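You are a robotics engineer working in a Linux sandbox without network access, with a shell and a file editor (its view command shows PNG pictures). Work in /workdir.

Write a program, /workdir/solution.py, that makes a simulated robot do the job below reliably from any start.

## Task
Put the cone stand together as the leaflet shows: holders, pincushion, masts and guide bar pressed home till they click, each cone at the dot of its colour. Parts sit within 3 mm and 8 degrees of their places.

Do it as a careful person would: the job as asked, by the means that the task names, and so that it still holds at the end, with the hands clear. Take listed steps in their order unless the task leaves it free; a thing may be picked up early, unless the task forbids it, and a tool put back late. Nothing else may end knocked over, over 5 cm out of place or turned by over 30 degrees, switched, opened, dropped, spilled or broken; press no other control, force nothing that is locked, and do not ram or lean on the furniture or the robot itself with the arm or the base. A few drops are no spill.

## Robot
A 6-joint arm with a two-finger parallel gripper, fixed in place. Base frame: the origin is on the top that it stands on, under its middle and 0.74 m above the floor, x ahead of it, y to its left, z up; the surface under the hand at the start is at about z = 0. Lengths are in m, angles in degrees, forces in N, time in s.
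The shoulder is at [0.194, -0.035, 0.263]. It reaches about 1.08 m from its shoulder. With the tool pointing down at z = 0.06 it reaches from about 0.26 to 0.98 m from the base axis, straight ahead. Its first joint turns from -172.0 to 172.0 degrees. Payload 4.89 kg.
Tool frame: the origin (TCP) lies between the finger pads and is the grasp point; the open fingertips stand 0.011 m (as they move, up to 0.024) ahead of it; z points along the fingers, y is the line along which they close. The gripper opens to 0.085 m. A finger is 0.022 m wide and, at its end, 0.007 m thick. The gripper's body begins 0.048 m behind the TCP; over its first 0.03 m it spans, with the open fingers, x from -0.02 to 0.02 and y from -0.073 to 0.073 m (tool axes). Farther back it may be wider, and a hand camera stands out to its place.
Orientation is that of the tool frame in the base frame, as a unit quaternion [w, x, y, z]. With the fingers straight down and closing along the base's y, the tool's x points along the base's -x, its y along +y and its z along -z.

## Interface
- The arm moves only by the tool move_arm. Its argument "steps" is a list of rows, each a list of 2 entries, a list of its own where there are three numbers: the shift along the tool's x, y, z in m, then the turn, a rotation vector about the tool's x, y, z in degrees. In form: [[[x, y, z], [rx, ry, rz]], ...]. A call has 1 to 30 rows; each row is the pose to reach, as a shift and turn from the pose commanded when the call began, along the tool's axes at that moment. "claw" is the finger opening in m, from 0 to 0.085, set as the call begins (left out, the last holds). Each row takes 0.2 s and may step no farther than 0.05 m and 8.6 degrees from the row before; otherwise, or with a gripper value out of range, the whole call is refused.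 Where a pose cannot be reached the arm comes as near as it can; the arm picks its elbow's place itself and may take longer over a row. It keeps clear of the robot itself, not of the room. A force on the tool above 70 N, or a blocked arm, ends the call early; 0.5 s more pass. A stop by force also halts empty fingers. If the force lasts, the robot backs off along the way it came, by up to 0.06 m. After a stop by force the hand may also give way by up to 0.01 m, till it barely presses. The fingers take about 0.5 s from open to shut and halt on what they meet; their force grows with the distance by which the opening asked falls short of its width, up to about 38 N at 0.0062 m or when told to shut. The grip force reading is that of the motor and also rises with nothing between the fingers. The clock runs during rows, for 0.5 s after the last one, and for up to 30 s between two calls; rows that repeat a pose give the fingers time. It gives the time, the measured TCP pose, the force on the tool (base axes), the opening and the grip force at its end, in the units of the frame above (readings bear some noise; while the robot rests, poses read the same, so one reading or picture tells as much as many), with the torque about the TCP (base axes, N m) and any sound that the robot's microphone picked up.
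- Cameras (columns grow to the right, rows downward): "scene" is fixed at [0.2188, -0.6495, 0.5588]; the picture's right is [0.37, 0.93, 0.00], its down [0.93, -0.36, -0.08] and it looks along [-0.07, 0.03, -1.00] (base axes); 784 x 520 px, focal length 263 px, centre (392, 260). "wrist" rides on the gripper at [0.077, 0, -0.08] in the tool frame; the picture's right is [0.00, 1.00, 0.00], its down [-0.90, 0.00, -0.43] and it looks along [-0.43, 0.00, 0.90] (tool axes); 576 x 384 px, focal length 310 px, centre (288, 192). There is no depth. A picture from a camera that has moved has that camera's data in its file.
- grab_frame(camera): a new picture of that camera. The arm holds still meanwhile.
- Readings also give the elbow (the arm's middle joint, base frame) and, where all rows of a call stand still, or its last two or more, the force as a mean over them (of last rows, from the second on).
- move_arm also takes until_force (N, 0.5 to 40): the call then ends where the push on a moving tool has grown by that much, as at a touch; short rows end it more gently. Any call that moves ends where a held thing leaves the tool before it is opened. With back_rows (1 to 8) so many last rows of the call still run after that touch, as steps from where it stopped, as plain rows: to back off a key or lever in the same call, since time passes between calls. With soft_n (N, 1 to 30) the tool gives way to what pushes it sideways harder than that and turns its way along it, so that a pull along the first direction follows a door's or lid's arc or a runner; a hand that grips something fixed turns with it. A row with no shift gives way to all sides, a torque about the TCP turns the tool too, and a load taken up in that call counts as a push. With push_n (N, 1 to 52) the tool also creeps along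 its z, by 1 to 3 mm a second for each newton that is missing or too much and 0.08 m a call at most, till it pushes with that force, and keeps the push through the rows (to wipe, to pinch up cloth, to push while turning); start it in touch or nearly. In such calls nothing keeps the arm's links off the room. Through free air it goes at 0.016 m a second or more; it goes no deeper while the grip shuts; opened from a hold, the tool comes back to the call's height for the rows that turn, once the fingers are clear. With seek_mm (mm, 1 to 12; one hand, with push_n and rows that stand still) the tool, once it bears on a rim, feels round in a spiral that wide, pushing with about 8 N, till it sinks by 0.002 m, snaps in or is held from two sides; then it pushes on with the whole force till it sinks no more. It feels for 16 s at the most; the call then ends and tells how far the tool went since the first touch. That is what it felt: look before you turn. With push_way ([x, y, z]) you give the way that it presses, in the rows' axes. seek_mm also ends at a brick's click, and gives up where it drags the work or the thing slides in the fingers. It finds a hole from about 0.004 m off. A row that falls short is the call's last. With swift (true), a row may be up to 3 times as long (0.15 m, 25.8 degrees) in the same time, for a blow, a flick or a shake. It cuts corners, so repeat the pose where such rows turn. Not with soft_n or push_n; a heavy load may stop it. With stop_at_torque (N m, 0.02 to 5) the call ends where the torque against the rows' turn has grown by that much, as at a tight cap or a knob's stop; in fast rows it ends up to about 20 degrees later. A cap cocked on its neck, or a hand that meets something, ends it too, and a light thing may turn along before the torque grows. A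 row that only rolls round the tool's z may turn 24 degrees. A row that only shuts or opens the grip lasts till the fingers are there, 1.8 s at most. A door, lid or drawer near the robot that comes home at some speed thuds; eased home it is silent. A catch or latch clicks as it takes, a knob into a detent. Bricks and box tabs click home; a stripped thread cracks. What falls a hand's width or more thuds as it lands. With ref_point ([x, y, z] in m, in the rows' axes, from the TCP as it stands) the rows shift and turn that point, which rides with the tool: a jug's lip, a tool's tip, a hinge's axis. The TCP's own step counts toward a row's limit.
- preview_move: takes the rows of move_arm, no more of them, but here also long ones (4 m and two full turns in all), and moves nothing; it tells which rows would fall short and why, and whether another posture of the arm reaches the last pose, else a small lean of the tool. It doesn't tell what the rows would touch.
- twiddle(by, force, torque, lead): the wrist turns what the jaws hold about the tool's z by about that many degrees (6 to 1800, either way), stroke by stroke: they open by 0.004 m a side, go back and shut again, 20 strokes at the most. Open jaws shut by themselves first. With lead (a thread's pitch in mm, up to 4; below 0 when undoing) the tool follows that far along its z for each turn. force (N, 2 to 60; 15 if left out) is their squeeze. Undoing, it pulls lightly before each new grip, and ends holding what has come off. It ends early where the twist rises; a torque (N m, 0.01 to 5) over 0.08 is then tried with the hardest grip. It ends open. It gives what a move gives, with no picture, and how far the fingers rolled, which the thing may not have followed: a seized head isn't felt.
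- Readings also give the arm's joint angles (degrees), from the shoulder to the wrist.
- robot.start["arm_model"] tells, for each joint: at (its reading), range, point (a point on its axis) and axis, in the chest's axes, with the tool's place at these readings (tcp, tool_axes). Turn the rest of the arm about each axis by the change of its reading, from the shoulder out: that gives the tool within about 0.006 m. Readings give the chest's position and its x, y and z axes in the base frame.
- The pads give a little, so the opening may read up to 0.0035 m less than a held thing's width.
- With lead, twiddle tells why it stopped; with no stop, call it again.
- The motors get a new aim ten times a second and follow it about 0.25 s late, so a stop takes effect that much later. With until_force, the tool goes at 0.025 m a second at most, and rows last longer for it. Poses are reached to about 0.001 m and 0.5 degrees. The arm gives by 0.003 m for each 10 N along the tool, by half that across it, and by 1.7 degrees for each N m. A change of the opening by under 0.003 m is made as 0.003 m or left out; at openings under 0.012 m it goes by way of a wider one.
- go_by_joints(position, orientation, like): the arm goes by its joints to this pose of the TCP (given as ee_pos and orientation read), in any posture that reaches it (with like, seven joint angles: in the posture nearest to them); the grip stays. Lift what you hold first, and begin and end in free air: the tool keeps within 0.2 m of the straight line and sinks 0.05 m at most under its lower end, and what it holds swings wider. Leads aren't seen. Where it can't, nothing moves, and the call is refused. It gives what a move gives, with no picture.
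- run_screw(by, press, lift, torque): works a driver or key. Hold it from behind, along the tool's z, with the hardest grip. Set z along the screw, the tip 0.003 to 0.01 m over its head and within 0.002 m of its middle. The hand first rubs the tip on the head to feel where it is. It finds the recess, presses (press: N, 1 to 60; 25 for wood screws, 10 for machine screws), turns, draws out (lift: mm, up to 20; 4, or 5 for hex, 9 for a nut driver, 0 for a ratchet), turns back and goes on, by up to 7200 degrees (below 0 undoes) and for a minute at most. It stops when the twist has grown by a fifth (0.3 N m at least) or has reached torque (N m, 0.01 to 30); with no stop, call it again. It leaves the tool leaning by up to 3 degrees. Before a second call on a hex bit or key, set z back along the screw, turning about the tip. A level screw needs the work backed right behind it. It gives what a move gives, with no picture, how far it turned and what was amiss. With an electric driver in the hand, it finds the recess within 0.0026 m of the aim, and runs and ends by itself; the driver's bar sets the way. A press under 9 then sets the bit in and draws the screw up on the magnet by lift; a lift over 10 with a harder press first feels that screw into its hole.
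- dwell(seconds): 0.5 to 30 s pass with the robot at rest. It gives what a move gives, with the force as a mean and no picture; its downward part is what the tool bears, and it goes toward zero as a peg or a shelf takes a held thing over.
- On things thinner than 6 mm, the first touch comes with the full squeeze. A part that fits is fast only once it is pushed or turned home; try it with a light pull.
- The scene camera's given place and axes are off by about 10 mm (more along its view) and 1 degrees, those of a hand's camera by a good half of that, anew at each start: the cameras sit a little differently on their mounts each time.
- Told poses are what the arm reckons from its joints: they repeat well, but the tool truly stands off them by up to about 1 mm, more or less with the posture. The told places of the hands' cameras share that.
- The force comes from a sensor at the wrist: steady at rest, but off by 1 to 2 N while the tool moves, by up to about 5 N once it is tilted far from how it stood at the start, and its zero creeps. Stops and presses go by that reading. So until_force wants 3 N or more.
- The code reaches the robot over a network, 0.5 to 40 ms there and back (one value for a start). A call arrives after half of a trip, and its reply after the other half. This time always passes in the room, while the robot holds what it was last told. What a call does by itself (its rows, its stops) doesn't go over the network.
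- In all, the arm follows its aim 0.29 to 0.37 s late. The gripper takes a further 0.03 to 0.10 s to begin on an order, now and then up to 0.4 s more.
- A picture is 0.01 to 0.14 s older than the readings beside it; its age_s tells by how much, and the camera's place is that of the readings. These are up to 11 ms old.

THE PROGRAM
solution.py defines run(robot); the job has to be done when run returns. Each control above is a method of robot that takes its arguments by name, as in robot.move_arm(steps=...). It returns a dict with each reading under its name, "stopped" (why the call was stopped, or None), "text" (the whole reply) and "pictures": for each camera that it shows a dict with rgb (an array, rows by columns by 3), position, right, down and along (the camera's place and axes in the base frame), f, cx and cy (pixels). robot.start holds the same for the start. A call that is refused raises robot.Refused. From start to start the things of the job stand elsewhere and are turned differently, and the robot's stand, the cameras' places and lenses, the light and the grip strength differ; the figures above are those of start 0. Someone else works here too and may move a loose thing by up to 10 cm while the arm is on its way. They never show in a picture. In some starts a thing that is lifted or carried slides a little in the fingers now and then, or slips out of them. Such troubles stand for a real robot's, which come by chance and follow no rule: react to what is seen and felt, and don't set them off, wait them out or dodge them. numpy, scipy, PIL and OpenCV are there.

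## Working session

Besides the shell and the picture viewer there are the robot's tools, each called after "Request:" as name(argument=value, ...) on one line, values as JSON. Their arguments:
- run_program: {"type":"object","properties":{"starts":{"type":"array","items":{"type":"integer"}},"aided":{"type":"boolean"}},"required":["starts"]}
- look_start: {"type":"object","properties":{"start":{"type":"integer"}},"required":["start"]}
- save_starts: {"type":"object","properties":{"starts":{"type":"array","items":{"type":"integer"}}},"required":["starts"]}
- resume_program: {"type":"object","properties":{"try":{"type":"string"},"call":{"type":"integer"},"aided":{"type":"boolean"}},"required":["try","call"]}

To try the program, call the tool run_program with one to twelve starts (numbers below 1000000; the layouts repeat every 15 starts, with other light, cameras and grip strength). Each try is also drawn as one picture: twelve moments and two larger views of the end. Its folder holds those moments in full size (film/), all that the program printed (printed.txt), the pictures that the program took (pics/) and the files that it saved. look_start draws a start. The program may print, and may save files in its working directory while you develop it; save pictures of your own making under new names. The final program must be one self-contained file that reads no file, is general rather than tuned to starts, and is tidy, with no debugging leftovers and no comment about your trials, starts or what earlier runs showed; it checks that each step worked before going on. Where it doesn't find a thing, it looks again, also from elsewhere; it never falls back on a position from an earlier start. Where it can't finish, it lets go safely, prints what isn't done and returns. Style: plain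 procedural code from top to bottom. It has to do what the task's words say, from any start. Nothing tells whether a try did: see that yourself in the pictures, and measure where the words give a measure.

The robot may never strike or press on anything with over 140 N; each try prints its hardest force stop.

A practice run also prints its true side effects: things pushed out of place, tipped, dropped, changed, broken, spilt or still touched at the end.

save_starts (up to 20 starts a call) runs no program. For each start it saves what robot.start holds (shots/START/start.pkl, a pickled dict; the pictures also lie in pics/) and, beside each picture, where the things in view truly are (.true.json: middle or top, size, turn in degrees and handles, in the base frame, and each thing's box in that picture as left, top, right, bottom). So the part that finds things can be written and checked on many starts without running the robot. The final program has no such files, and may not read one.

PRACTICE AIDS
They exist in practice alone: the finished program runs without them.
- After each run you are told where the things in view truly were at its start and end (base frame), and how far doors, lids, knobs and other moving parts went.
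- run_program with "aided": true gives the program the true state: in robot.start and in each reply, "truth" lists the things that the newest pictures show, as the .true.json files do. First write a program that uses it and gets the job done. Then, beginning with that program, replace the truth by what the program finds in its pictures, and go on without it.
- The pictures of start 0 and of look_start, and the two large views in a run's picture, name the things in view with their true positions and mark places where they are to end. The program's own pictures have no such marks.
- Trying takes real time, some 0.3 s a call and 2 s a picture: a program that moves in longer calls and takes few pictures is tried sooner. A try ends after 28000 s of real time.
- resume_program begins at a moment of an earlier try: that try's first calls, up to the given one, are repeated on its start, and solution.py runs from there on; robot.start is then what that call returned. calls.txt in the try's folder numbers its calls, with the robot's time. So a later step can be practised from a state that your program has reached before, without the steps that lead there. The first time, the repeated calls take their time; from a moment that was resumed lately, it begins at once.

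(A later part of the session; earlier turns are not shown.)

Request:
run_program(starts=[210,211,212,213,214,215,216,217,218,219,220,221])

```text
start 210: the program ran to its end; ended at 1010 s after 457 calls; force stops 0; side effects: none; picture: runs/043_start210/film.png
truly, at the start (base frame, m): cone stand base middle [0.222, -0.48, 0.042], turned -69.0 degrees; red overlock cone middle [0.161, -0.738, 0.058], turned 78.0 degrees; yellow overlock cone middle [0.202, -0.822, 0.058], turned 157.0 degrees; green overlock cone middle [0.049, -0.848, 0.022], turned 93.0 degrees; blue overlock cone middle [0.235, -0.717, 0.058], turned 180.0 degrees; cone holder middle [0.36, -0.831, 0.031], turned -180.0 degrees; cone holder middle [0.36, -0.699, 0.031], turned 180.0 degrees; cone holder middle [0.3, -0.857, 0.024], turned 61.0 degrees; cone holder middle [0.31, -0.746, 0.024], turned 80.0 degrees; green lower mast middle [0.247, -0.201, 0.055], turned 163.0 degrees; white upper mast middle [0.283, -0.087, 0.048], turned 163.0 degrees; thread guide bar middle [0.194, -0.122, 0.024], turned 73.0 degrees; pink pincushion middle [0.361, -0.174, 0.03], turned 163.0 degrees; cone stand leaflet middle [-0.024, -0.456, 0.133], turned 90.0 degrees
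truly, at the end (base frame, m): cone stand base middle [0.222, -0.48, 0.042], turned -69.0 degrees; red overlock cone middle [0.164, -0.392, 0.071], turned 77.0 degrees; yellow overlock cone middle [0.189, -0.456, 0.071], turned 156.0 degrees; green overlock cone middle [0.213, -0.521, 0.071], turned -55.0 degrees; blue overlock cone middle [0.238, -0.585, 0.071], turned 167.0 degrees; green lower mast middle [0.266, -0.464, 0.074], turned 110.0 degrees; white upper mast middle [0.266, -0.464, 0.152], turned -70.0 degrees; thread guide bar middle [0.266, -0.464, 0.198], turned 111.0 degrees; pink pincushion middle [0.298, -0.559, 0.044], turned 141.0 degrees; cone stand leaflet middle [-0.024, -0.456, 0.133], turned 90.0 degrees; mast board middle [0.28, -0.149, 0.01], turned 73.0 degrees
The cone stand is put together.

start 211: the program ran to its end; ended at 1143 s after 506 calls; force stops 0; side effects: none; picture: runs/043_start211/film.png
truly, at the start (base frame, m): cone stand base middle [0.47, 0.228, 0.042], turned -128.0 degrees; red overlock cone middle [0.233, 0.39, 0.058], turned 90.0 degrees; yellow overlock cone middle [0.152, 0.312, 0.058], turned -16.0 degrees; green overlock cone middle [0.137, 0.39, 0.058], turned 90.0 degrees; blue overlock cone middle [0.265, 0.303, 0.058], turned -81.0 degrees; cone holder middle [0.057, 0.202, 0.018], turned -141.0 degrees; cone holder middle [0.281, 0.205, 0.024], turned 120.0 degrees; cone holder middle [0.013, 0.268, 0.015], turned 29.0 degrees; cone holder middle [0.174, 0.232, 0.024], turned 141.0 degrees; green lower mast middle [0.717, 0.319, 0.055], turned 95.0 degrees; white upper mast middle [0.837, 0.329, 0.048], turned 95.0 degrees; thread guide bar middle [0.77, 0.399, 0.024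], turned 5.0 degrees; pink pincushion middle [0.736, 0.118, 0.021], turned -136.0 degrees; cone stand leaflet middle [0.407, 0.555, 0.133], turned -4.0 degrees; cone board middle [0.185, 0.29, 0.005], turned 0.0 degrees; mast board middle [0.778, 0.309, 0.01], turned 5.0 degrees
truly, at the end (base frame, m): cone stand base middle [0.47, 0.228, 0.042], turned -128.0 degrees; red overlock cone middle [0.516, 0.323, 0.071], turned 70.0 degrees; yellow overlock cone middle [0.474, 0.268, 0.071], turned -48.0 degrees; green overlock cone middle [0.432, 0.214, 0.071], turned 43.0 degrees; blue overlock cone middle [0.389, 0.159, 0.071], turned -125.0 degrees; cone holder middle [0.431, 0.214, 0.044], turned 29.0 degrees; cone holder middle [0.473, 0.268, 0.044], turned 0.0 degrees; green lower mast middle [0.508, 0.198, 0.074], turned 52.0 degrees; white upper mast middle [0.508, 0.198, 0.152], turned 52.0 degrees; thread guide bar middle [0.508, 0.198, 0.198], turned 52.0 degrees; pink pincushion middle [0.443, 0.122, 0.044], turned -129.0 degrees; cone stand leaflet middle [0.407, 0.555, 0.133], turned -4.0 degrees; cone board middle [0.185, 0.29, 0.005], turned 0.0 degrees; mast board middle [0.778, 0.309, 0.01], turned 5.0 degrees
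Trying again: the holder slipped out of the fingers.
The cone stand is put together.

start 212: the program ran to its end; ended at 869 s after 391 calls; force stops 0; side effects: none; picture: runs/043_start212/film.png
truly, at the start (base frame, m): cone stand base middle [0.313, -0.48, 0.042], turned -40.0 degrees; red overlock cone middle [0.16, -0.717, 0.058], turned 180.0 degrees; yellow overlock cone middle [0.235, -0.813, 0.058], turned 180.0 degrees; green overlock cone middle [0.16, -0.813, 0.058], turned 180.0 degrees; blue overlock cone middle [0.233, -0.693, 0.058], turned -93.0 degrees; cone holder middle [0.358, -0.818, 0.024], turned 54.0 degrees; cone holder middle [0.354, -0.75, 0.024], turned 134.0 degrees; cone holder middle [0.298, -0.831, 0.031], turned 180.0 degrees; cone holder middle [0.298, -0.699, 0.031], turned 180.0 degrees; green lower mast middle [0.23, -0.257, 0.055], turned 175.0 degrees; white upper mast middle [0.24, -0.138, 0.048], turned 175.0 degrees; thread guide bar middle [0.16, -0.191, 0.024], turned 85.0 degrees; pink pincushion middle [0.436, -0.211, 0.021], turned -105.0 degrees; cone stand leaflet middle [-0.015, -0.48, 0.133], turned 90.0 degrees; cone board middle [0.26, -0.765, 0.005], turned 90.0 degrees
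truly, at the end (base frame, m): cone stand base middle [0.312, -0.48, 0.042], turned -40.0 degrees; red overlock cone middle [0.218, -0.43, 0.071], turned -179.0 degrees; yellow overlock cone middle [0.272, -0.474, 0.071], turned -177.0 degrees; green overlock cone middle [0.324, -0.519, 0.071], turned 151.0 degrees; blue overlock cone middle [0.377, -0.563, 0.071], turned -88.0 degrees; cone holder middle [0.272, -0.475, 0.044], turned -119.0 degrees; cone holder middle [0.219, -0.43, 0.044], turned -111.0 degrees; cone holder middle [0.378, -0.563, 0.044], turned -171.0 degrees; cone holder middle [0.325, -0.519, 0.044], turned -173.0 degrees; green lower mast middle [0.343, -0.443, 0.074], turned 140.0 degrees; white upper mast middle [0.343, -0.443, 0.152], turned 140.0 degrees; thread guide bar middle [0.343, -0.443, 0.198], turned 140.0 degrees; pink pincushion middle [0.417, -0.51, 0.044], turned -127.0 degrees; cone stand leaflet middle [-0.015, -0.48, 0.133], turned 90.0 degrees; cone board middle [0.26, -0.765, 0.005], turned 90.0 degrees; mast board middle [0.25, -0.199, 0.01], turned 85.0 degrees
The cone stand is put together.

start 213: the program ran to its end; ended at 954 s after 427 calls; force stops 0; side effects: none; picture: runs/043_start213/film.png
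truly, at the start (base frame, m): cone stand base middle [0.334, -0.473, 0.042], turned 142.0 degrees; red overlock cone middle [0.16, -0.717, 0.058], turned 180.0 degrees; yellow overlock cone middle [0.198, -0.94, 0.022], turned -2.0 degrees; green overlock cone middle [0.145, -0.793, 0.058], turned -31.0 degrees; blue overlock cone middle [0.235, -0.717, 0.058], turned 180.0 degrees; cone holder middle [0.36, -0.831, 0.031], turned 180.0 degrees; cone holder middle [0.36, -0.699, 0.031], turned 180.0 degrees; cone holder middle [0.298, -0.831, 0.031], turned 180.0 degrees; cone holder middle [0.316, -0.757, 0.024], turned -97.0 degrees; green lower mast middle [0.239, -0.23, 0.055], turned 179.0 degrees; white upper mast middle [0.241, -0.111, 0.048], turned 179.0 degrees; thread guide bar middle [0.165, -0.169, 0.024], turned 89.0 degrees; pink pincushion middle [0.427, -0.203, 0.021], turned 130.0 degrees; mast board middle [0.255, -0.171, 0.01], turned 89.0 degrees
truly, at the end (base frame, m): cone stand base middle [0.334, -0.473, 0.042], turned 142.0 degrees; red overlock cone middle [0.429, -0.519, 0.071], turned -148.0 degrees; yellow overlock cone middle [0.375, -0.477, 0.071], turned 178.0 degrees; green overlock cone middle [0.32, -0.434, 0.071], turned -9.0 degrees; blue overlock cone middle [0.265, -0.393, 0.071], turned -175.0 degrees; cone holder middle [0.375, -0.476, 0.044], turned -162.0 degrees; cone holder middle [0.32, -0.434, 0.044], turned -121.0 degrees; green lower mast middle [0.305, -0.511, 0.074], turned 143.0 degrees; white upper mast middle [0.305, -0.511, 0.152], turned 142.0 degrees; thread guide bar middle [0.305, -0.511, 0.198], turned 142.0 degrees; pink pincushion middle [0.228, -0.447, 0.044], turned 91.0 degrees; cone stand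 leaflet middle [-0.016, -0.514, 0.133], turned 89.0 degrees; cone board middle [0.26, -0.765, 0.005], turned 90.0 degrees; mast board middle [0.255, -0.171, 0.01], turned 89.0 degrees
Trying again: the holder is not where it was.
The cone stand is put together.

start 214: the program ran to its end; ended at 940 s after 410 calls; force stops 0; side effects: cs holder on the floor; picture: runs/043_start214/film.png
truly, at the start (base frame, m): cone stand base middle [0.334, -0.475, 0.042], turned 10.0 degrees; red overlock cone middle [0.16, -0.717, 0.058], turned 180.0 degrees; yellow overlock cone middle [0.235, -0.813, 0.058], turned 180.0 degrees; green overlock cone middle [0.131, -0.828, 0.058], turned -61.0 degrees; blue overlock cone middle [0.229, -0.692, 0.058], turned 82.0 degrees; cone holder middle [0.352, -0.854, 0.024], turned -99.0 degrees; cone holder middle [0.349, -0.772, 0.024], turned 24.0 degrees; cone holder middle [0.298, -0.831, 0.031], turned 180.0 degrees; cone holder middle [0.298, -0.699, 0.031], turned 180.0 degrees; green lower mast middle [0.229, -0.241, 0.055], turned 176.0 degrees; white upper mast middle [0.237, -0.122, 0.048], turned 176.0 degrees; thread guide bar middle [0.158, -0.176, 0.024], turned 86.0 degrees; pink pincushion middle [0.431, -0.166, 0.021], turned -79.0 degrees; cone stand leaflet middle [-0.013, -0.522, 0.133], turned 89.0 degrees; vinyl record middle [-0.113, -1.14, 0.168], turned 180.0 degrees; vinyl record middle [-0.058, -1.14, 0.168], turned 180.0 degrees
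truly, at the end (base frame, m): cone stand base middle [0.334, -0.475, 0.042], turned 10.0 degrees; red overlock cone middle [0.16, -0.717, 0.058], turned 180.0 degrees; yellow overlock cone middle [0.235, -0.813, 0.058], turned 180.0 degrees; green overlock cone middle [0.131, -0.828, 0.058], turned -61.0 degrees; blue overlock cone middle [0.229, -0.692, 0.058], turned 82.0 degrees; cone holder middle [0.304, -0.503, 0.045], turned 128.0 degrees; cone holder middle [0.44, -0.478, 0.044], turned -161.0 degrees; cone holder middle [0.372, -0.491, 0.044], turned -161.0 degrees
Trying again: the holder slipped out of the fingers.
Trying again: the holder slipped out of the fingers.
Trying again: the holder slipped out of the fingers.
Trying again: there is no place to look from.
Trying again: there is no place to look from.
Trying again: there is no place to look from.
Trying again: the holder cannot be found.
Not done: red cone, yellow cone, green cone, blue cone, pincushion, lower mast, upper mast, holder, guide bar.

start 215: the program ran to its end; ended at 995 s after 450 calls; force stops 0; side effects: none; picture: runs/043_start215/film.png
truly, at the start (base frame, m): cone stand base middle [0.305, -0.457, 0.042], turned 32.0 degrees; red overlock cone middle [0.16, -0.717, 0.058], turned 180.0 degrees; yellow overlock cone middle [0.235, -0.813, 0.058], turned 180.0 degrees; green overlock cone middle [0.053, -0.842, 0.022], turned -93.0 degrees; blue overlock cone middle [0.235, -0.717, 0.058], turned 180.0 degrees; cone holder middle [0.344, -0.762, 0.024], turned 100.0 degrees; cone holder middle [0.36, -0.699, 0.031], turned 180.0 degrees; cone holder middle [0.295, -0.85, 0.024], turned -116.0 degrees; cone holder middle [0.298, -0.699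, 0.031], turned 180.0 degrees; green lower mast middle [0.255, -0.228, 0.055], turned -175.0 degrees; white upper mast middle [0.245, -0.108, 0.048], turned -175.0 degrees; thread guide bar middle [0.176, -0.174, 0.024], turned 95.0 degrees; pink pincushion middle [0.35, -0.16, 0.03], turned -175.0 degrees; cone stand leaflet middle [-0.017, -0.496, 0.133], turned 90.0 degrees; vinyl record middle [-0.113, -1.14, 0.168], turned 180.0 degrees; vinyl record middle [-0.223, -1.14, 0.168], turned 180.0 degrees
truly, at the end (base frame, m): cone stand base middle [0.306, -0.457, 0.042], turned 32.0 degrees; red overlock cone middle [0.23, -0.531, 0.071], turned -177.0 degrees; yellow overlock cone middle [0.289, -0.494, 0.071], turned -172.0 degrees; green overlock cone middle [0.346, -0.457, 0.071], turned 96.0 degrees; blue overlock cone middle [0.405, -0.42, 0.071], turned -156.0 degrees; cone holder middle [0.347, -0.457, 0.044], turned -125.0 degrees; cone holder middle [0.288, -0.494, 0.045], turned 167.0 degrees; green lower mast middle [0.28, -0.416, 0.074], turned -148.0 degrees; white upper mast middle [0.28, -0.416, 0.152], turned -148.0 degrees; thread guide bar middle [0.28, -0.416, 0.198], turned 33.0 degrees; pink pincushion middle [0.367, -0.366, 0.044], turned 175.0 degrees; cone stand leaflet middle [-0.017, -0.496, 0.133], turned 90.0 degrees; cone board middle [0.26, -0.765, 0.005], turned 90.0 degrees; mast board middle [0.265, -0.167, 0.01], turned 95.0 degrees
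The cone stand is put together.

start 216: the program ran to its end; ended at 1106 s after 506 calls; force stops 0; side effects: none; picture: runs/043_start216/film.png
truly, at the start (base frame, m): cone stand base middle [0.301, -0.475, 0.042], turned -148.0 degrees; red overlock cone middle [0.16, -0.717, 0.058], turned 180.0 degrees; yellow overlock cone middle [0.235, -0.813, 0.058], turned 180.0 degrees; green overlock cone middle [0.091, -0.918, 0.022], turned -12.0 degrees; blue overlock cone middle [0.235, -0.717, 0.058], turned 180.0 degrees; cone holder middle [0.355, -0.864, 0.024], turned 164.0 degrees; cone holder middle [0.35, -0.731, 0.024], turned 157.0 degrees; cone holder middle [0.298, -0.831, 0.031], turned 180.0 degrees; cone holder middle [0.298, -0.699, 0.031], turned 180.0 degrees; green lower mast middle [0.252, -0.25, 0.055], turned 176.0 degrees; white upper mast middle [0.26, -0.13, 0.048], turned 176.0 degrees; thread guide bar middle [0.182, -0.185, 0.024], turned 86.0 degrees; pink pincushion middle [0.497, -0.223, 0.02], turned 73.0 degrees; cone stand leaflet middle [-0.015, -0.48, 0.133], turned 90.0 degrees; cone board middle [0.26, -0.765, 0.005], turned 90.0 degrees
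truly, at the end (base frame, m): cone stand base middle [0.301, -0.475, 0.042], turned -148.0 degrees; red overlock cone middle [0.377, -0.401, 0.071], turned -155.0 degrees; yellow overlock cone middle [0.319, -0.438, 0.071], turned -150.0 degrees; green overlock cone middle [0.26, -0.474, 0.071], turned 52.0 degrees; blue overlock cone middle [0.201, -0.51, 0.071], turned 176.0 degrees; cone holder middle [0.201, -0.51, 0.044], turned 173.0 degrees; cone holder middle [0.26, -0.474, 0.044], turned 175.0 degrees; green lower mast middle [0.326, -0.516, 0.074], turned -148.0 degrees; white upper mast middle [0.326, -0.516, 0.152], turned -148.0 degrees; thread guide bar middle [0.326, -0.516, 0.198], turned 32.0 degrees; pink pincushion middle [0.239, -0.565, 0.044], turned -86.0 degrees; cone stand leaflet middle [-0.015, -0.48, 0.133], turned 90.0 degrees; mast board middle [0.271, -0.191, 0.01], turned 86.0 degrees; cone board middle [0.26, -0.765, 0.005], turned 90.0 degrees
Trying again: the holder slipped out of the fingers.
The cone stand is put together.

start 217: the program ran to its end; ended at 891 s after 397 calls; force stops 0; side effects: none; picture: runs/043_start217/film.png
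truly, at the start (base frame, m): cone stand base middle [0.338, -0.508, 0.042], turned 29.0 degrees; red overlock cone middle [0.16, -0.717, 0.058], turned -180.0 degrees; yellow overlock cone middle [0.266, -0.846, 0.058], turned -95.0 degrees; green overlock cone middle [0.183, -0.864, 0.058], turned 157.0 degrees; blue overlock cone middle [0.235, -0.717, 0.058], turned -180.0 degrees; cone holder middle [0.354, -0.75, 0.024], turned 158.0 degrees; cone holder middle [0.391, -0.677, 0.024], turned -42.0 degrees; cone holder middle [0.349, -0.888, 0.019], turned -27.0 degrees; cone holder middle [0.298, -0.699, 0.031], turned -180.0 degrees; green lower mast middle [0.277, -0.231, 0.055], turned -164.0 degrees; white upper mast middle [0.245, -0.115, 0.048], turned -164.0 degrees; thread guide bar middle [0.189, -0.193, 0.024], turned 106.0 degrees; pink pincushion middle [0.427, -0.146, 0.02], turned 30.0 degrees; cone stand leaflet middle [-0.012, -0.499, 0.133], turned 88.0 degrees; cone board middle [0.26, -0.765, 0.005], turned 90.0 degrees
truly, at the end (base frame, m): cone stand base middle [0.338, -0.508, 0.042], turned 29.0 degrees; red overlock cone middle [0.258, -0.578, 0.071], turned -172.0 degrees; yellow overlock cone middle [0.318, -0.544, 0.071], turned -89.0 degrees; green overlock cone middle [0.379, -0.511, 0.071], turned 178.0 degrees; blue overlock cone middle [0.439, -0.478, 0.071], turned -158.0 degrees; cone holder middle [0.318, -0.544, 0.045], turned -133.0 degrees; cone holder middle [0.379, -0.511, 0.045], turned -79.0 degrees; cone holder middle [0.258, -0.577, 0.044], turned 178.0 degrees; green lower mast middle [0.315, -0.466, 0.074], turned -151.0 degrees; white upper mast middle [0.315, -0.466, 0.152], turned -151.0 degrees;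 thread guide bar middle [0.315, -0.466, 0.198], turned -151.0 degrees; pink pincushion middle [0.404, -0.421, 0.044], turned -13.0 degrees; cone board middle [0.26, -0.765, 0.005], turned 90.0 degrees; cone stand leaflet middle [-0.012, -0.499, 0.133], turned 88.0 degrees
The cone stand is put together.

start 218: the program ran to its end; ended at 952 s after 441 calls; force stops 0; side effects: none; picture: runs/043_start218/film.png
truly, at the start (base frame, m): cone stand base middle [0.203, -0.47, 0.042], turned 97.0 degrees; red overlock cone middle [0.16, -0.717, 0.058], turned 180.0 degrees; yellow overlock cone middle [0.21, -0.844, 0.058], turned 20.0 degrees; green overlock cone middle [0.128, -0.806, 0.058], turned -99.0 degrees; blue overlock cone middle [0.235, -0.717, 0.058], turned 180.0 degrees; cone holder middle [0.362, -0.859, 0.024], turned 36.0 degrees; cone holder middle [0.386, -0.664, 0.024], turned 115.0 degrees; cone holder middle [0.297, -0.837, 0.024], turned 69.0 degrees; cone holder middle [0.308, -0.72, 0.024], turned -139.0 degrees; green lower mast middle [0.238, -0.253, 0.055], turned -179.0 degrees; white upper mast middle [0.236, -0.133, 0.048], turned -179.0 degrees; thread guide bar middle [0.162, -0.194, 0.024], turned 91.0 degrees; pink pincushion middle [0.434, -0.204, 0.021], turned 167.0 degrees; cone stand leaflet middle [-0.017, -0.478, 0.133], turned 92.0 degrees; cone board middle [0.26, -0.765, 0.005], turned 90.0 degrees
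truly, at the end (base frame, m): cone stand base middle [0.203, -0.47, 0.042], turned 97.0 degrees; red overlock cone middle [0.237, -0.57, 0.071], turned 179.0 degrees; yellow overlock cone middle [0.228, -0.501, 0.071], turned 21.0 degrees; green overlock cone middle [0.221, -0.433, 0.071], turned -81.0 degrees; blue overlock cone middle [0.213, -0.365, 0.071], turned 159.0 degrees; cone holder middle [0.229, -0.501, 0.044], turned -128.0 degrees; cone holder middle [0.221, -0.433, 0.044], turned -47.0 degrees; green lower mast middle [0.155, -0.475, 0.074], turned -83.0 degrees; white upper mast middle [0.155, -0.475, 0.152], turned -83.0 degrees; thread guide bar middle [0.155, -0.475, 0.198], turned 97.0 degrees; pink pincushion middle [0.148, -0.375, 0.044], turned 119.0 degrees; cone stand leaflet middle [-0.017, -0.478, 0.133], turned 92.0 degrees; mast board middle [0.252, -0.193, 0.01], turned 91.0 degrees; cone board middle [0.26, -0.765, 0.005], turned 90.0 degrees
The cone stand is put together.

start 219: the program ran to its end; ended at 814 s after 382 calls; force stops 0; side effects: none; picture: runs/043_start219/film.png
truly, at the start (base frame, m): cone stand base middle [0.203, -0.491, 0.042], turned 95.0 degrees; red overlock cone middle [0.16, -0.717, 0.058], turned 180.0 degrees; yellow overlock cone middle [0.235, -0.813, 0.058], turned 180.0 degrees; green overlock cone middle [0.145, -0.844, 0.058], turned 68.0 degrees; blue overlock cone middle [0.235, -0.717, 0.058], turned 180.0 degrees; cone holder middle [0.36, -0.831, 0.031], turned 180.0 degrees; cone holder middle [0.352, -0.712, 0.024], turned -18.0 degrees; cone holder middle [0.298, -0.831, 0.031], turned 180.0 degrees; cone holder middle [0.298, -0.699, 0.031], turned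 180.0 degrees; green lower mast middle [0.251, -0.208, 0.055], turned 165.0 degrees; white upper mast middle [0.282, -0.092, 0.048], turned 165.0 degrees; thread guide bar middle [0.194, -0.131, 0.024], turned 75.0 degrees; pink pincushion middle [0.363, -0.176, 0.03], turned 165.0 degrees; mast board middle [0.281, -0.154, 0.01], turned 75.0 degrees
truly, at the end (base frame, m): cone stand base middle [0.203, -0.491, 0.042], turned 95.0 degrees; red overlock cone middle [0.235, -0.592, 0.071], turned -172.0 degrees; yellow overlock cone middle [0.228, -0.524, 0.071], turned -179.0 degrees; green overlock cone middle [0.222, -0.455, 0.071], turned 63.0 degrees; blue overlock cone middle [0.215, -0.386, 0.071], turned 172.0 degrees; cone holder middle [0.235, -0.592, 0.044], turned 164.0 degrees; cone holder middle [0.228, -0.523, 0.044], turned 174.0 degrees; cone holder middle [0.222, -0.454, 0.044], turned -178.0 degrees; green lower mast middle [0.155, -0.495, 0.074], turned -84.0 degrees; white upper mast middle [0.155, -0.495, 0.152], turned -84.0 degrees; thread guide bar middle [0.155, -0.495, 0.198], turned 95.0 degrees; pink pincushion middle [0.15, -0.395, 0.044], turned 108.0 degrees; cone stand leaflet middle [0.004, -0.493, 0.133], turned 90.0 degrees; mast board middle [0.281, -0.154, 0.01], turned 75.0 degrees
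Trying again: the green cone slipped out of the fingers.
The cone stand is put together.

start 220: the program ran to its end; ended at 865 s after 396 calls; force stops 0; side effects: none; picture: runs/043_start220/film.png
truly, at the start (base frame, m): cone stand base middle [0.303, -0.422, 0.042], turned -6.0 degrees; red overlock cone middle [0.16, -0.717, 0.058], turned 180.0 degrees; yellow overlock cone middle [0.235, -0.813, 0.058], turned 180.0 degrees; green overlock cone middle [0.077, -0.923, 0.021], turned -66.0 degrees; blue overlock cone middle [0.235, -0.717, 0.058], turned 180.0 degrees; cone holder middle [0.36, -0.831, 0.031], turned 180.0 degrees; cone holder middle [0.36, -0.699, 0.031], turned 180.0 degrees; cone holder middle [0.293, -0.887, 0.019], turned -82.0 degrees; cone holder middle [0.298, -0.699, 0.031], turned 180.0 degrees; green lower mast middle [0.245, -0.255, 0.055], turned -180.0 degrees; white upper mast middle [0.245, -0.135, 0.048], turned -180.0 degrees; thread guide bar middle [0.17, -0.195, 0.024], turned 90.0 degrees; pink pincushion middle [0.345, -0.195, 0.03], turned -180.0 degrees; mast board middle [0.26, -0.195, 0.01], turned 90.0 degrees
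truly, at the end (base frame, m): cone stand base middle [0.303, -0.422, 0.042], turned -6.0 degrees; red overlock cone middle [0.198, -0.434, 0.071], turned -172.0 degrees; yellow overlock cone middle [0.267, -0.441, 0.071], turned 169.0 degrees; green overlock cone middle [0.335, -0.448, 0.071], turned -157.0 degrees; blue overlock cone middle [0.404, -0.455, 0.071], turned -169.0 degrees; cone holder middle [0.267, -0.441, 0.044], turned -177.0 degrees; cone holder middle [0.335, -0.448, 0.045], turned -170.0 degrees; green lower mast middle [0.308, -0.375, 0.074], turned 174.0 degrees; white upper mast middle [0.308, -0.375, 0.152], turned 174.0 degrees; thread guide bar middle [0.308, -0.375, 0.198], turned 174.0 degrees; pink pincushion middle [0.407, -0.389, 0.044], turned -179.0 degrees; mast board middle [0.26, -0.195, 0.01], turned 90.0 degrees; cone stand leaflet middle [-0.015, -0.48, 0.133], turned 90.0 degrees; cone board middle [0.26, -0.765, 0.005], turned 90.0 degrees
The cone stand is put together.

start 221: the program ran to its end; ended at 924 s after 398 calls; force stops 0; side effects: none; picture: runs/043_start221/film.png
truly, at the start (base frame, m): cone stand base middle [0.427, 0.245, 0.042], turned -77.0 degrees; red overlock cone middle [0.233, 0.39, 0.058], turned 90.0 degrees; yellow overlock cone middle [0.137, 0.315, 0.058], turned 90.0 degrees; green overlock cone middle [0.133, 0.406, 0.058], turned -108.0 degrees; blue overlock cone middle [0.233, 0.315, 0.058], turned 90.0 degrees; cone holder middle [0.119, 0.19, 0.031], turned 90.0 degrees; cone holder middle [0.282, 0.173, 0.024], turned -57.0 degrees; cone holder middle [0.119, 0.252, 0.031], turned 90.0 degrees; cone holder middle [0.22, 0.242, 0.024], turned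 -1.0 degrees; green lower mast middle [0.733, 0.313, 0.055], turned 96.0 degrees; white upper mast middle [0.852, 0.326, 0.048], turned 96.0 degrees; thread guide bar middle [0.784, 0.394, 0.024], turned 6.0 degrees; pink pincushion middle [0.789, 0.113, 0.021], turned 91.0 degrees; mast board middle [0.794, 0.305, 0.01], turned 6.0 degrees
truly, at the end (base frame, m): cone stand base middle [0.43, 0.246, 0.042], turned -77.0 degrees; red overlock cone middle [0.386, 0.342, 0.071], turned 66.0 degrees; yellow overlock cone middle [0.401, 0.275, 0.071], turned 46.0 degrees; green overlock cone middle [0.417, 0.208, 0.071], turned -161.0 degrees; blue overlock cone middle [0.433, 0.141, 0.071], turned 49.0 degrees; cone holder middle [0.401, 0.275, 0.044], turned -135.0 degrees; cone holder middle [0.417, 0.208, 0.044], turned -151.0 degrees; green lower mast middle [0.477, 0.257, 0.074], turned 103.0 degrees; white upper mast middle [0.477, 0.257, 0.152], turned 103.0 degrees; thread guide bar middle [0.477, 0.257, 0.198], turned -76.0 degrees; pink pincushion middle [0.496, 0.159, 0.044], turned 99.0 degrees; cone board middle [0.185, 0.29, 0.005], turned 0.0 degrees; cone stand leaflet middle [0.45, 0.567, 0.133], turned 1.0 degrees
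Trying again: the holder slipped out of the fingers.
The cone stand is put together.
```

View /workdir/runs/043_start214/film.png

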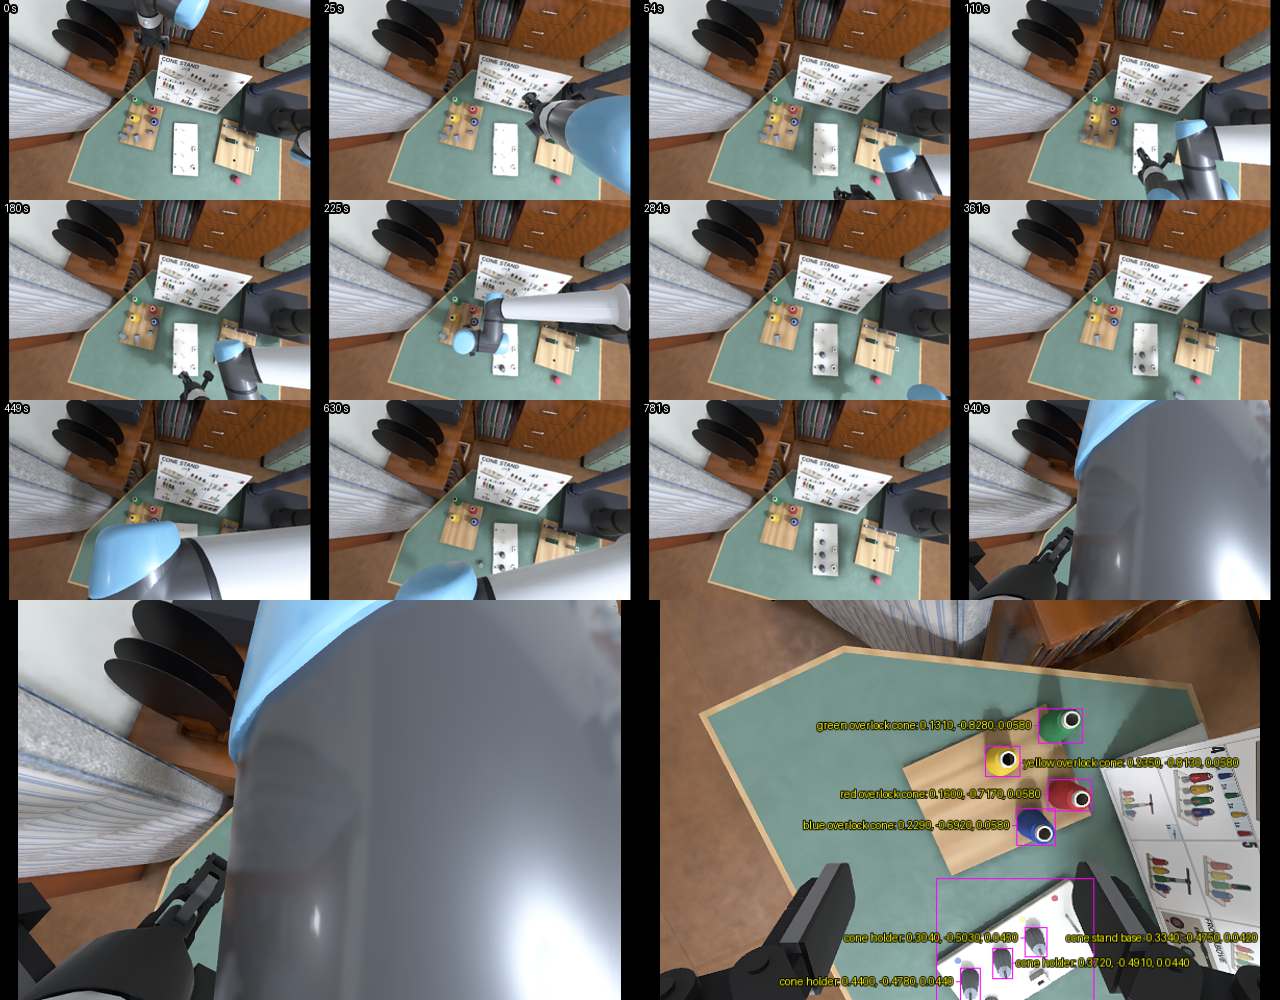

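```bash
cd /workdir/runs/043_start214; ls; ls pics | wc -l; cat printed.txt; head -c 1500 calls.txt; grep -n -i "thud\|left\|slip" calls.txt | head -20
```

```text
calls.txt
film
film.png
pics
printed.txt
solution.py
308
Trying again: the holder slipped out of the fingers.
Trying again: the holder slipped out of the fingers.
Trying again: the holder slipped out of the fingers.
Trying again: there is no place to look from.
Trying again: there is no place to look from.
Trying again: there is no place to look from.
Trying again: the holder cannot be found.
Not done: red cone, yellow cone, green cone, blue cone, pincushion, lower mast, upper mast, holder, guide bar.
1 2.4 s move_arm
2 5.8 s move_arm
3 5.8 s grab_frame
4 8.5 s move_arm
5 8.5 s grab_frame
6 12.4 s move_arm
7 12.4 s grab_frame
8 15.5 s move_arm
9 15.6 s grab_frame
10 18.8 s move_arm
11 18.9 s grab_frame
12 23.0 s move_arm
13 23.0 s grab_frame
14 25.5 s move_arm
15 25.5 s grab_frame
16 30.2 s move_arm
17 30.2 s grab_frame
18 33.5 s move_arm
19 33.6 s grab_frame
20 38.9 s move_arm
21 38.9 s grab_frame
22 45.1 s move_arm
23 45.1 s grab_frame
24 49.8 s move_arm
25 49.9 s grab_frame
26 53.9 s move_arm
27 58.0 s move_arm
28 58.0 s grab_frame
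29 67.9 s move_arm
30 72.5 s move_arm
31 72.6 s grab_frame
32 77.3 s move_arm
33 77.3 s grab_frame
34 85.0 s move_arm
35 85.1 s grab_frame
36 89.8 s move_arm
37 89.8 s grab_frame
38 96.1 s move_arm
39 96.1 s grab_frame
40 99.4 s move_arm
41 99.4 s grab_frame
42 104.9 s move_arm
43 105.0 s grab_frame
44 110.5 s move_arm
45 115.9 s move_arm
46 116.0 s grab_frame
47 149.9 s move_arm
48 150.0 s grab_frame
49 154.9 s move_arm
50 158.9 s move_arm
51 159.0 s grab_frame
52 162.6 s move_arm
53 165.8 s move_arm
54 165.9 s grab_frame
55 169.6 s move_arm
56 170.6 s move_arm
57 171.7 s move_arm
58 173.0 s move_arm
59 179.9 s move_arm
60 180.0 s grab_frame
61 182.2 s move_arm
62 184.0 s move_arm
63 185.3 s move_arm
64 186.6 s move_arm
65 187.8 s move_arm
66 189.1 s move_arm
67 190.4 s move_arm
68 191.6 s move_arm
69 192.9 s move_arm
70 194.2 s move_arm
71 195.4 s move_arm
72 196.7 s move_arm
73 198.2 s move_arm
74 200.2 s move_arm
75 201.3 s move_arm
76 20
```

```bash
cd /workdir/dev; cat m7_*.py m8_*.py
```

```text
# ---------------------------------------------------------------- handling the parts

def set_fingers(opening):
    if abs(S['width'] - opening) > 0.002:
        stay(1, claw=opening)


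def take(part, T, G, width, opening):
    """Pick a part up, which lies at T, with the tool at G on it."""
    part['T'] = T
    set_fingers(opening)
    travel(backed(T @ G, APPROACH))
    before, view = middle(part), look()
    fit(part, [view], (5, 3, 2), [2, 2, 0.5, 0.5, 0.5, 1])
    moved = support(part, [view]) < 0.25 or np.linalg.norm(middle(part) - before) > 0.0025
    part['T'] = T
    if moved and np.linalg.norm(part.get('doubted', UP) - before) > 0.003:
        part['doubted'] = before
        raise Trouble(f"the {part['name']} is not where it was")
    if not feel(T @ G, 6, 0.003):
        glide(backed(T @ G, APPROACH))
        raise Trouble(f"the fingers met something on their way to the {part['name']}")
    for claw in (width + 0.0015, 0):        # fingers that shut at full speed can flick a part out
        stay(1, claw=claw)
    if not 0.75 * width - 0.0025 < S['width'] < width + 0.005:
        let_go(opening)
        raise Trouble(f"the fingers missed the {part['name']}")
    part.update(T=None, grip=inverse(G), width=S['width'], turned=False)
    S['held'] = part
    on_base = distance_to(named('base'), T[:3, 3]) < 0.005
    glide(shifted(S['at'], UP * (ENTRY[part['shape']] + 0.01 if on_base else LIFT)))


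def let_go(opening):
    """Open the fingers and draw them back."""
    if S['held']:
        S['held']['T'], S['held'] = S['at'] @ S['held']['grip'], None
    stay(1, claw=min(opening, OPEN))
    glide(backed(S['at'], APPROACH))


def check_grip(view):
    """Measure how the held part sits in the fingers; it may have slid out of them or down a little, and swung."""
    part, tool = S['held'], view['tool']
    view = dict(view, clear=clear_of_fingers(view, S['width']), maps={})
    pinch = pose(UP * (fingertip(S['width']) - 0.005))
    ways = [UP] + [-tool[2, :3] * [1, 0, 1]] * int(tool[2, 2] > -0.9)
    slides = [0 * UP] + [length * way for length in (0.006, 0.012, 0.018) for way in ways]
    best = (0, part['grip'])
    for k, (slide, pitch) in enumerate(itertools.product(slides, (0, -8, 8, -18, 18, -32, 32))):
        part['T'] = tool @ pinch @ pose(slide, turn('y', pitch)) @ inverse(pinch) @ part['grip']
        fit(part, [view], (9, 6, 3, 2), [2, 0.5, 3, 2, 5, 1], tool[:3, :3])
        best = max(best, (support(part, [view]) - 0.08 * (k > 0), inverse(tool) @ part['T']), key=lambda pair: pair[0])
        if best[0] > 0.55:
            break
    part['T'] = None
    if best[0] > 0.28:
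        part['grip'] = best[1]
    elif best[0] < 0.1 and part['failures'] < 3:
        part['turned'] = True
        raise Trouble(f"the {part['name']} has turned in the fingers")


def height_over(T):
    return S['at'][2, 3] - T[2, 3]


def rise_to(T, height):
    glide(shifted(S['at'], (height - height_over(T)) * UP))


def snapped(since):
    return S['sounds'][since:][-1:] == ['snap']


def bear_down(force, **options):
    """Push straight down with this force. Tells whether the robot's force limit cut that short."""
    return 'limit' in (stay(3, push_n=force, push_way=(-S['at'][2, :3]).tolist(), **options) or '')


def push_home(home, most, since):
    """Push down ever harder, till a snap is heard or the tool has got past its home pose."""
    force = 10
    while not snapped(since) and force <= most and height_over(home) > -0.003:
        before = S['at']
        if bear_down(force):
            break
        if height_over(before) > -0.002:
            force += 7


def press(part, since):
    """Press a part that stands in its seat home with the fingertips, provided that they meet it at the right height."""
    shape = part['shape']
    opening = 0.012 if shape == 'holder' else 0       # a holder's pin comes up between the fingers
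    top = apply(part['T'], UP * bounds(shape)[0][:, 2].max())
    rise = ENTRY[shape] + HOVER
    T = backed(pose(top, twins(shape, part['T'])[:, :3, :3] @ DOWN), fingertip(opening))
    home = T[awkwardness(shifted(T, HOVER * UP), part, opening, opening, rise, 10).argmin()]
    set_fingers(opening)
    travel(shifted(home, rise * UP))
    met = feel(shifted(home, -0.0045 * UP), 4, STICKS[shape] + 0.0045, 0.002) and height_over(home) > -0.003
    if met:
        push_home(home, 52, since)
    rise_to(home, rise + 0.03)
    if not met:
        raise Trouble(f"the {part['name']} does not stand right in its seat")


def line_up(part):
    """Carry the held part over a seat and set it right by the camera. Gives the seat and the tool's pose with the part home."""
    base, rise, free = named('base'), ENTRY[part['shape']] + HOVER, seat_poses(part)
    for sure in (False, False, True):
        seat = free[best_goal(part, base['T'] @ free, 0, rise, LEAN[part['shape']] + 15)]
        travel(shifted(base['T'] @ seat @ inverse(part['grip']), (rise + 0.015) * UP))
        view, before = look(), base['T']
        check_grip(view)
        if base_stayed([view]) or sure:
            break
        check_base()
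    home = min(twins(part['shape'], base['T'] @ seat) @ inverse(part['grip']), key=lambda T: np.abs(T - S['at'])[:3, :3].sum())
    travel(shifted(home, rise * UP))
    return seat, home


def put_in(part):
    """Put the held part in its seat, and push it home unless it is a cone."""
    shape, rim, as_taken = part['shape'], ENTRY[part['shape']] - 0.003, part['grip']
    by_its_end = shape == 'guide bar' and abs(inverse(as_taken)[0, 3]) > 0.04      # a hard push would turn it in the fingers
    for attempt in range(4):
        if attempt == 2:
            check_base()
        part['grip'] = as_taken
        seat, home = line_up(part)
        since = len(S['sounds'])
        feel(shifted(home, -0.005 * UP), 4, 0.009 if shape == 'cone' else rim + 0.011, 0.002 if by_its_end else 0.005)
        if shape != 'cone' and rim < height_over(home) < rim + 0.008:
            bear_down(3 if by_its_end else 8, seek_mm=4)
        if by_its_end:
            if 0.004 < height_over(home) < rim:
                bear_down(5)
            check_grip(look())
            home = shifted(S['at'], UP * ((named('base')['T'] @ seat)[2, 3] - (S['at'] @ part['grip'])[2, 3]))
        deep_enough = height_over(home) < (0.004 if shape == 'cone' else 0.006 if by_its_end else rim)
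        borne = shape == 'cone' or height_over(home) > (0.008 if shape == 'holder' else -0.0035)
        if snapped(since) or deep_enough and borne:
            break
        rise_to(home, ENTRY[shape] + HOVER)
    else:
        raise Trouble(f"the {part['name']} does not go into its seat")
    if shape != 'cone' and not by_its_end:
        push_home(home, 52 if shape == 'holder' else 38 if angle(home[:3, 2], -UP) < 25 else 10, since)
    let_go(S['width'] + 0.012)
    make_fast(part, seat, since)


def in_place(part, views):
    """Whether the views show a part standing in its seat, home or not."""
    seat, found = part['T'], False
    for lift in np.arange(0, STICKS[part['shape']], 0.009):
        part['T'] = shifted(seat, lift * UP)
        fit(part, views, (6, 4, 2), [3, 3, 3, 2, 2, 2])
        found = found or support(part, views) > 0.3 and seat_under(part) is not None
    part['T'] = seat
    return found


def make_fast(part, seat, since):
    """See to it that a part which was left in a seat is home: by its snap, or else by the camera."""
    part['seat'] = seat
    move_with_base()
    part['seen'] = middle(part)
    try:
        for pressing in (False,) if part['shape'] == 'cone' else (True, True, False):
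            if snapped(since):
                break
            if not in_place(part, [look()]) and not in_place(part, views_of(part)):
                raise Trouble(f"the {part['name']} is not in its seat")
            if pressing:
                press(part, since)
    except Trouble:
        del part['seat']
        raise
    part['sure'] = snapped(since) or part['shape'] == 'cone'


def put_down(part):
    """Leave the held part on a free spot of the mat, as near to upright as the arm can."""
    goals, dislike = spare_places(part, part['seen'])
    goal = goals[best_goal(part, goals, dislike, 0.03, 100)]
    travel(shifted(goal @ inverse(part['grip']), 0.04 * UP))
    check_grip(look())
    T = goal @ inverse(part['grip'])
    travel(shifted(T, 0.015 * UP))
    feel(shifted(T, -0.004 * UP), 4, 0.008, 0.002)
    if height_over(T) > 0.011:
        S['blocked'].append(goal[:3, 3])
        glide(shifted(T, 0.04 * UP))
        raise Trouble(f"something is in the way where the {part['name']} was to be left")
    let_go(S['width'] + 0.016)


def put_down_by_touch(part):
    """Lower the held part onto a free spot of the mat till it touches, however it sits in the fingers."""
    spots = spare_places(part, part['seen'])[0][[0, -1], :3, 3] * [1, 1, 0]
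    T = pose(spots[:, None] + 0.17 * UP, turn('z', np.arange(0, 360, 30)) @ DOWN).reshape(-1, 4, 4)
    travel(T[awkwardness(shifted(T, -0.13 * UP), part, S['width'], S['width'] + 0.02, 0.13, 10).argmin()])
    feel(shifted(S['at'], -0.145 * UP), 4, 0.1)
    part['seen'] = S['at'][:3, 3] * [1, 1, 0]
    let_go(S['width'] + 0.02)
    part['T'] = None


def shove(part):
    """Push a part that lies where it cannot be gripped toward open room, with the shut fingers."""
    start, end = best_shove(part)
    set_fingers(0)
    travel(backed(start, APPROACH))
    if feel(start, 4, 0.003):
        feel(end, 6, 0.02)
    glide(backed(S['at'], APPROACH))


# ---------------------------------------------------------------- the job

def begin(robot):
    S.clear()
    S.update(robot=robot, held=None, sounds=[], stops=[], blocked=[], overhang=OVERHANG, calibrated=False, rng=np.random.default_rng(1))
    note(robot.start)
    S['mount'] = S['told mount'] = inverse(S['at']) @ camera_pose(robot.start['pictures']['wrist'])
    S['first view'] = as_view(robot.start['pictures']['wrist'], OPEN)
    kinds = [dict(name=name, shape=name) for name in ('robot stand', 'leaflet', 'base')] + [dict(name='board', shape='cone board')] * 2
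    kinds += [dict(name=f'{colour} cone', shape='cone', colour=colour) for colour in CONE_COLOURS]
    kinds += [dict(name=name, shape=name) for name in ['pincushion', 'lower mast', 'upper mast'] + ['holder'] * 4 + ['guide bar']]
    S['things'] = [dict(kind, T=None, failures=0, moves=0) for kind in kinds]
    named('robot stand')['T'] = np.eye(4)


def move_aside(part, leeway):
    """Take a part to a free spot, and turn it toward upright. Tells whether there was a way to."""
    grip = grip_for_moving(part, leeway)
    if grip:
        take(part, *grip)
        put_down(part)
        part['moves'] += 1
    return bool(grip)


def advance(part):
    """Bring a loose part a step nearer to its seat: put it in, or set it up for a better grip, or make room around it."""
    study(part)
    if seat_under(part) is not None:
        return make_fast(part, seat_under(part), len(S['sounds']))
    for leeway in (0, 0.05, 0.15):      # how much farther than usual the arm may reach past the table's edge
        grip = grip_for_seat(part, leeway)
        if grip:
            take(part, *grip)
            return put_in(part)
        worth_moving = part['moves'] < (1 if tilt_of(part['T']) < 5 and leeway == 0 else 3)
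        if worth_moving and move_aside(part, leeway):
            return
        neighbour = in_the_way(part, grip_for_moving if worth_moving else grip_for_seat, leeway)
        if neighbour and neighbour['moves'] < 3:
            study(neighbour)
            if move_aside(neighbour, leeway):
                return
    if tilt_of(part['T']) > 20:
        shove(part)
    raise Trouble(f"the {part['name']} could not be gripped where it was")


def recover():
    """After trouble: put down what is still held, or look for it where it fell."""
    part = S['held']
    for by_touch in (False, False, True, True):
        if S['held']:
            part.update(seen=S['at'][:3, 3] * [1, 1, 0], moves=0)
            with contextlib.suppress(Trouble):
                if S['width'] < EMPTY:
                    S['held'] = None
                elif by_touch or part['turned']:
                    put_down_by_touch(part)
                else:
                    put_down(part)
    if S['held']:
        with contextlib.suppress(Trouble):
            feel(shifted(S['at'], -apply(S['at'], load_points())[:, 2].min() * UP), 4, 0.004)
            let_go(S['width'] + 0.016)
        S['held'] = None
    if part and part['T'] is None:
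        with contextlib.suppress(Trouble):
            study(part)


def assemble():
    """Put the loose parts in, in the leaflet's order. Tells whether all went in."""
    for shape in PARTS:
        for _ in range(50):
            waiting = [part for part in loose_parts() if part['shape'] == shape and part['failures'] < 8]
            if not waiting:
                break
            part = min(waiting, key=lambda part: (int(part['failures']), part['T'] is None, part['T'] is not None and tilt_of(part['T']) > 5))
            try:
                advance(part)
            except Trouble as trouble:
                print(f'Trying again: {trouble}.')
                part['failures'] += 0.3 if S['width'] < EMPTY and S['held'] else 1
                part['moves'] = min(part['moves'], 2)
                recover()
                if int(part['failures']) == 5:      # it may have been mistaken for something else: search the whole table
                    part['T'] = None
                    part.pop('seen', None)
        if any(part['shape'] == shape for part in loose_parts()):
            return False
    return True


def all_there():
    """Look the finished stand over. Parts that are not seen in their places count as loose again."""
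    views = check_base()
    for part in [thing for thing in S['things'] if 'seat' in thing and thing['shape'] == 'cone']:
        if not in_place(part, views) and not in_place(part, views_of(part)):
            del part['seat'], part['sure']
    return not loose_parts()


def stand_clear():
    """Lift the hand away from everything."""
    for height in (0.1, 0.05):
        if visit(shifted(S['at'], UP * height)):
            break


def run(robot):
    begin(robot)
    learnt = False
    for _ in range(6):
        try:
            if not learnt:
                learn_table(as_view(robot.start['pictures']['scene']))
                learnt = True
            if not assemble() or all_there():
                break
        except (Trouble, ValueError, TypeError, LookupError) as trouble:
            print(f'Trying again: {trouble}.')
            recover()
    with contextlib.suppress(Trouble):
        stand_clear()
    left = [part['name'] for part in S['things'] if part['shape'] in PARTS and not part.get('sure')]
    print(f"Not done: {', '.join(left)}." if left else 'The cone stand is put together.')
```

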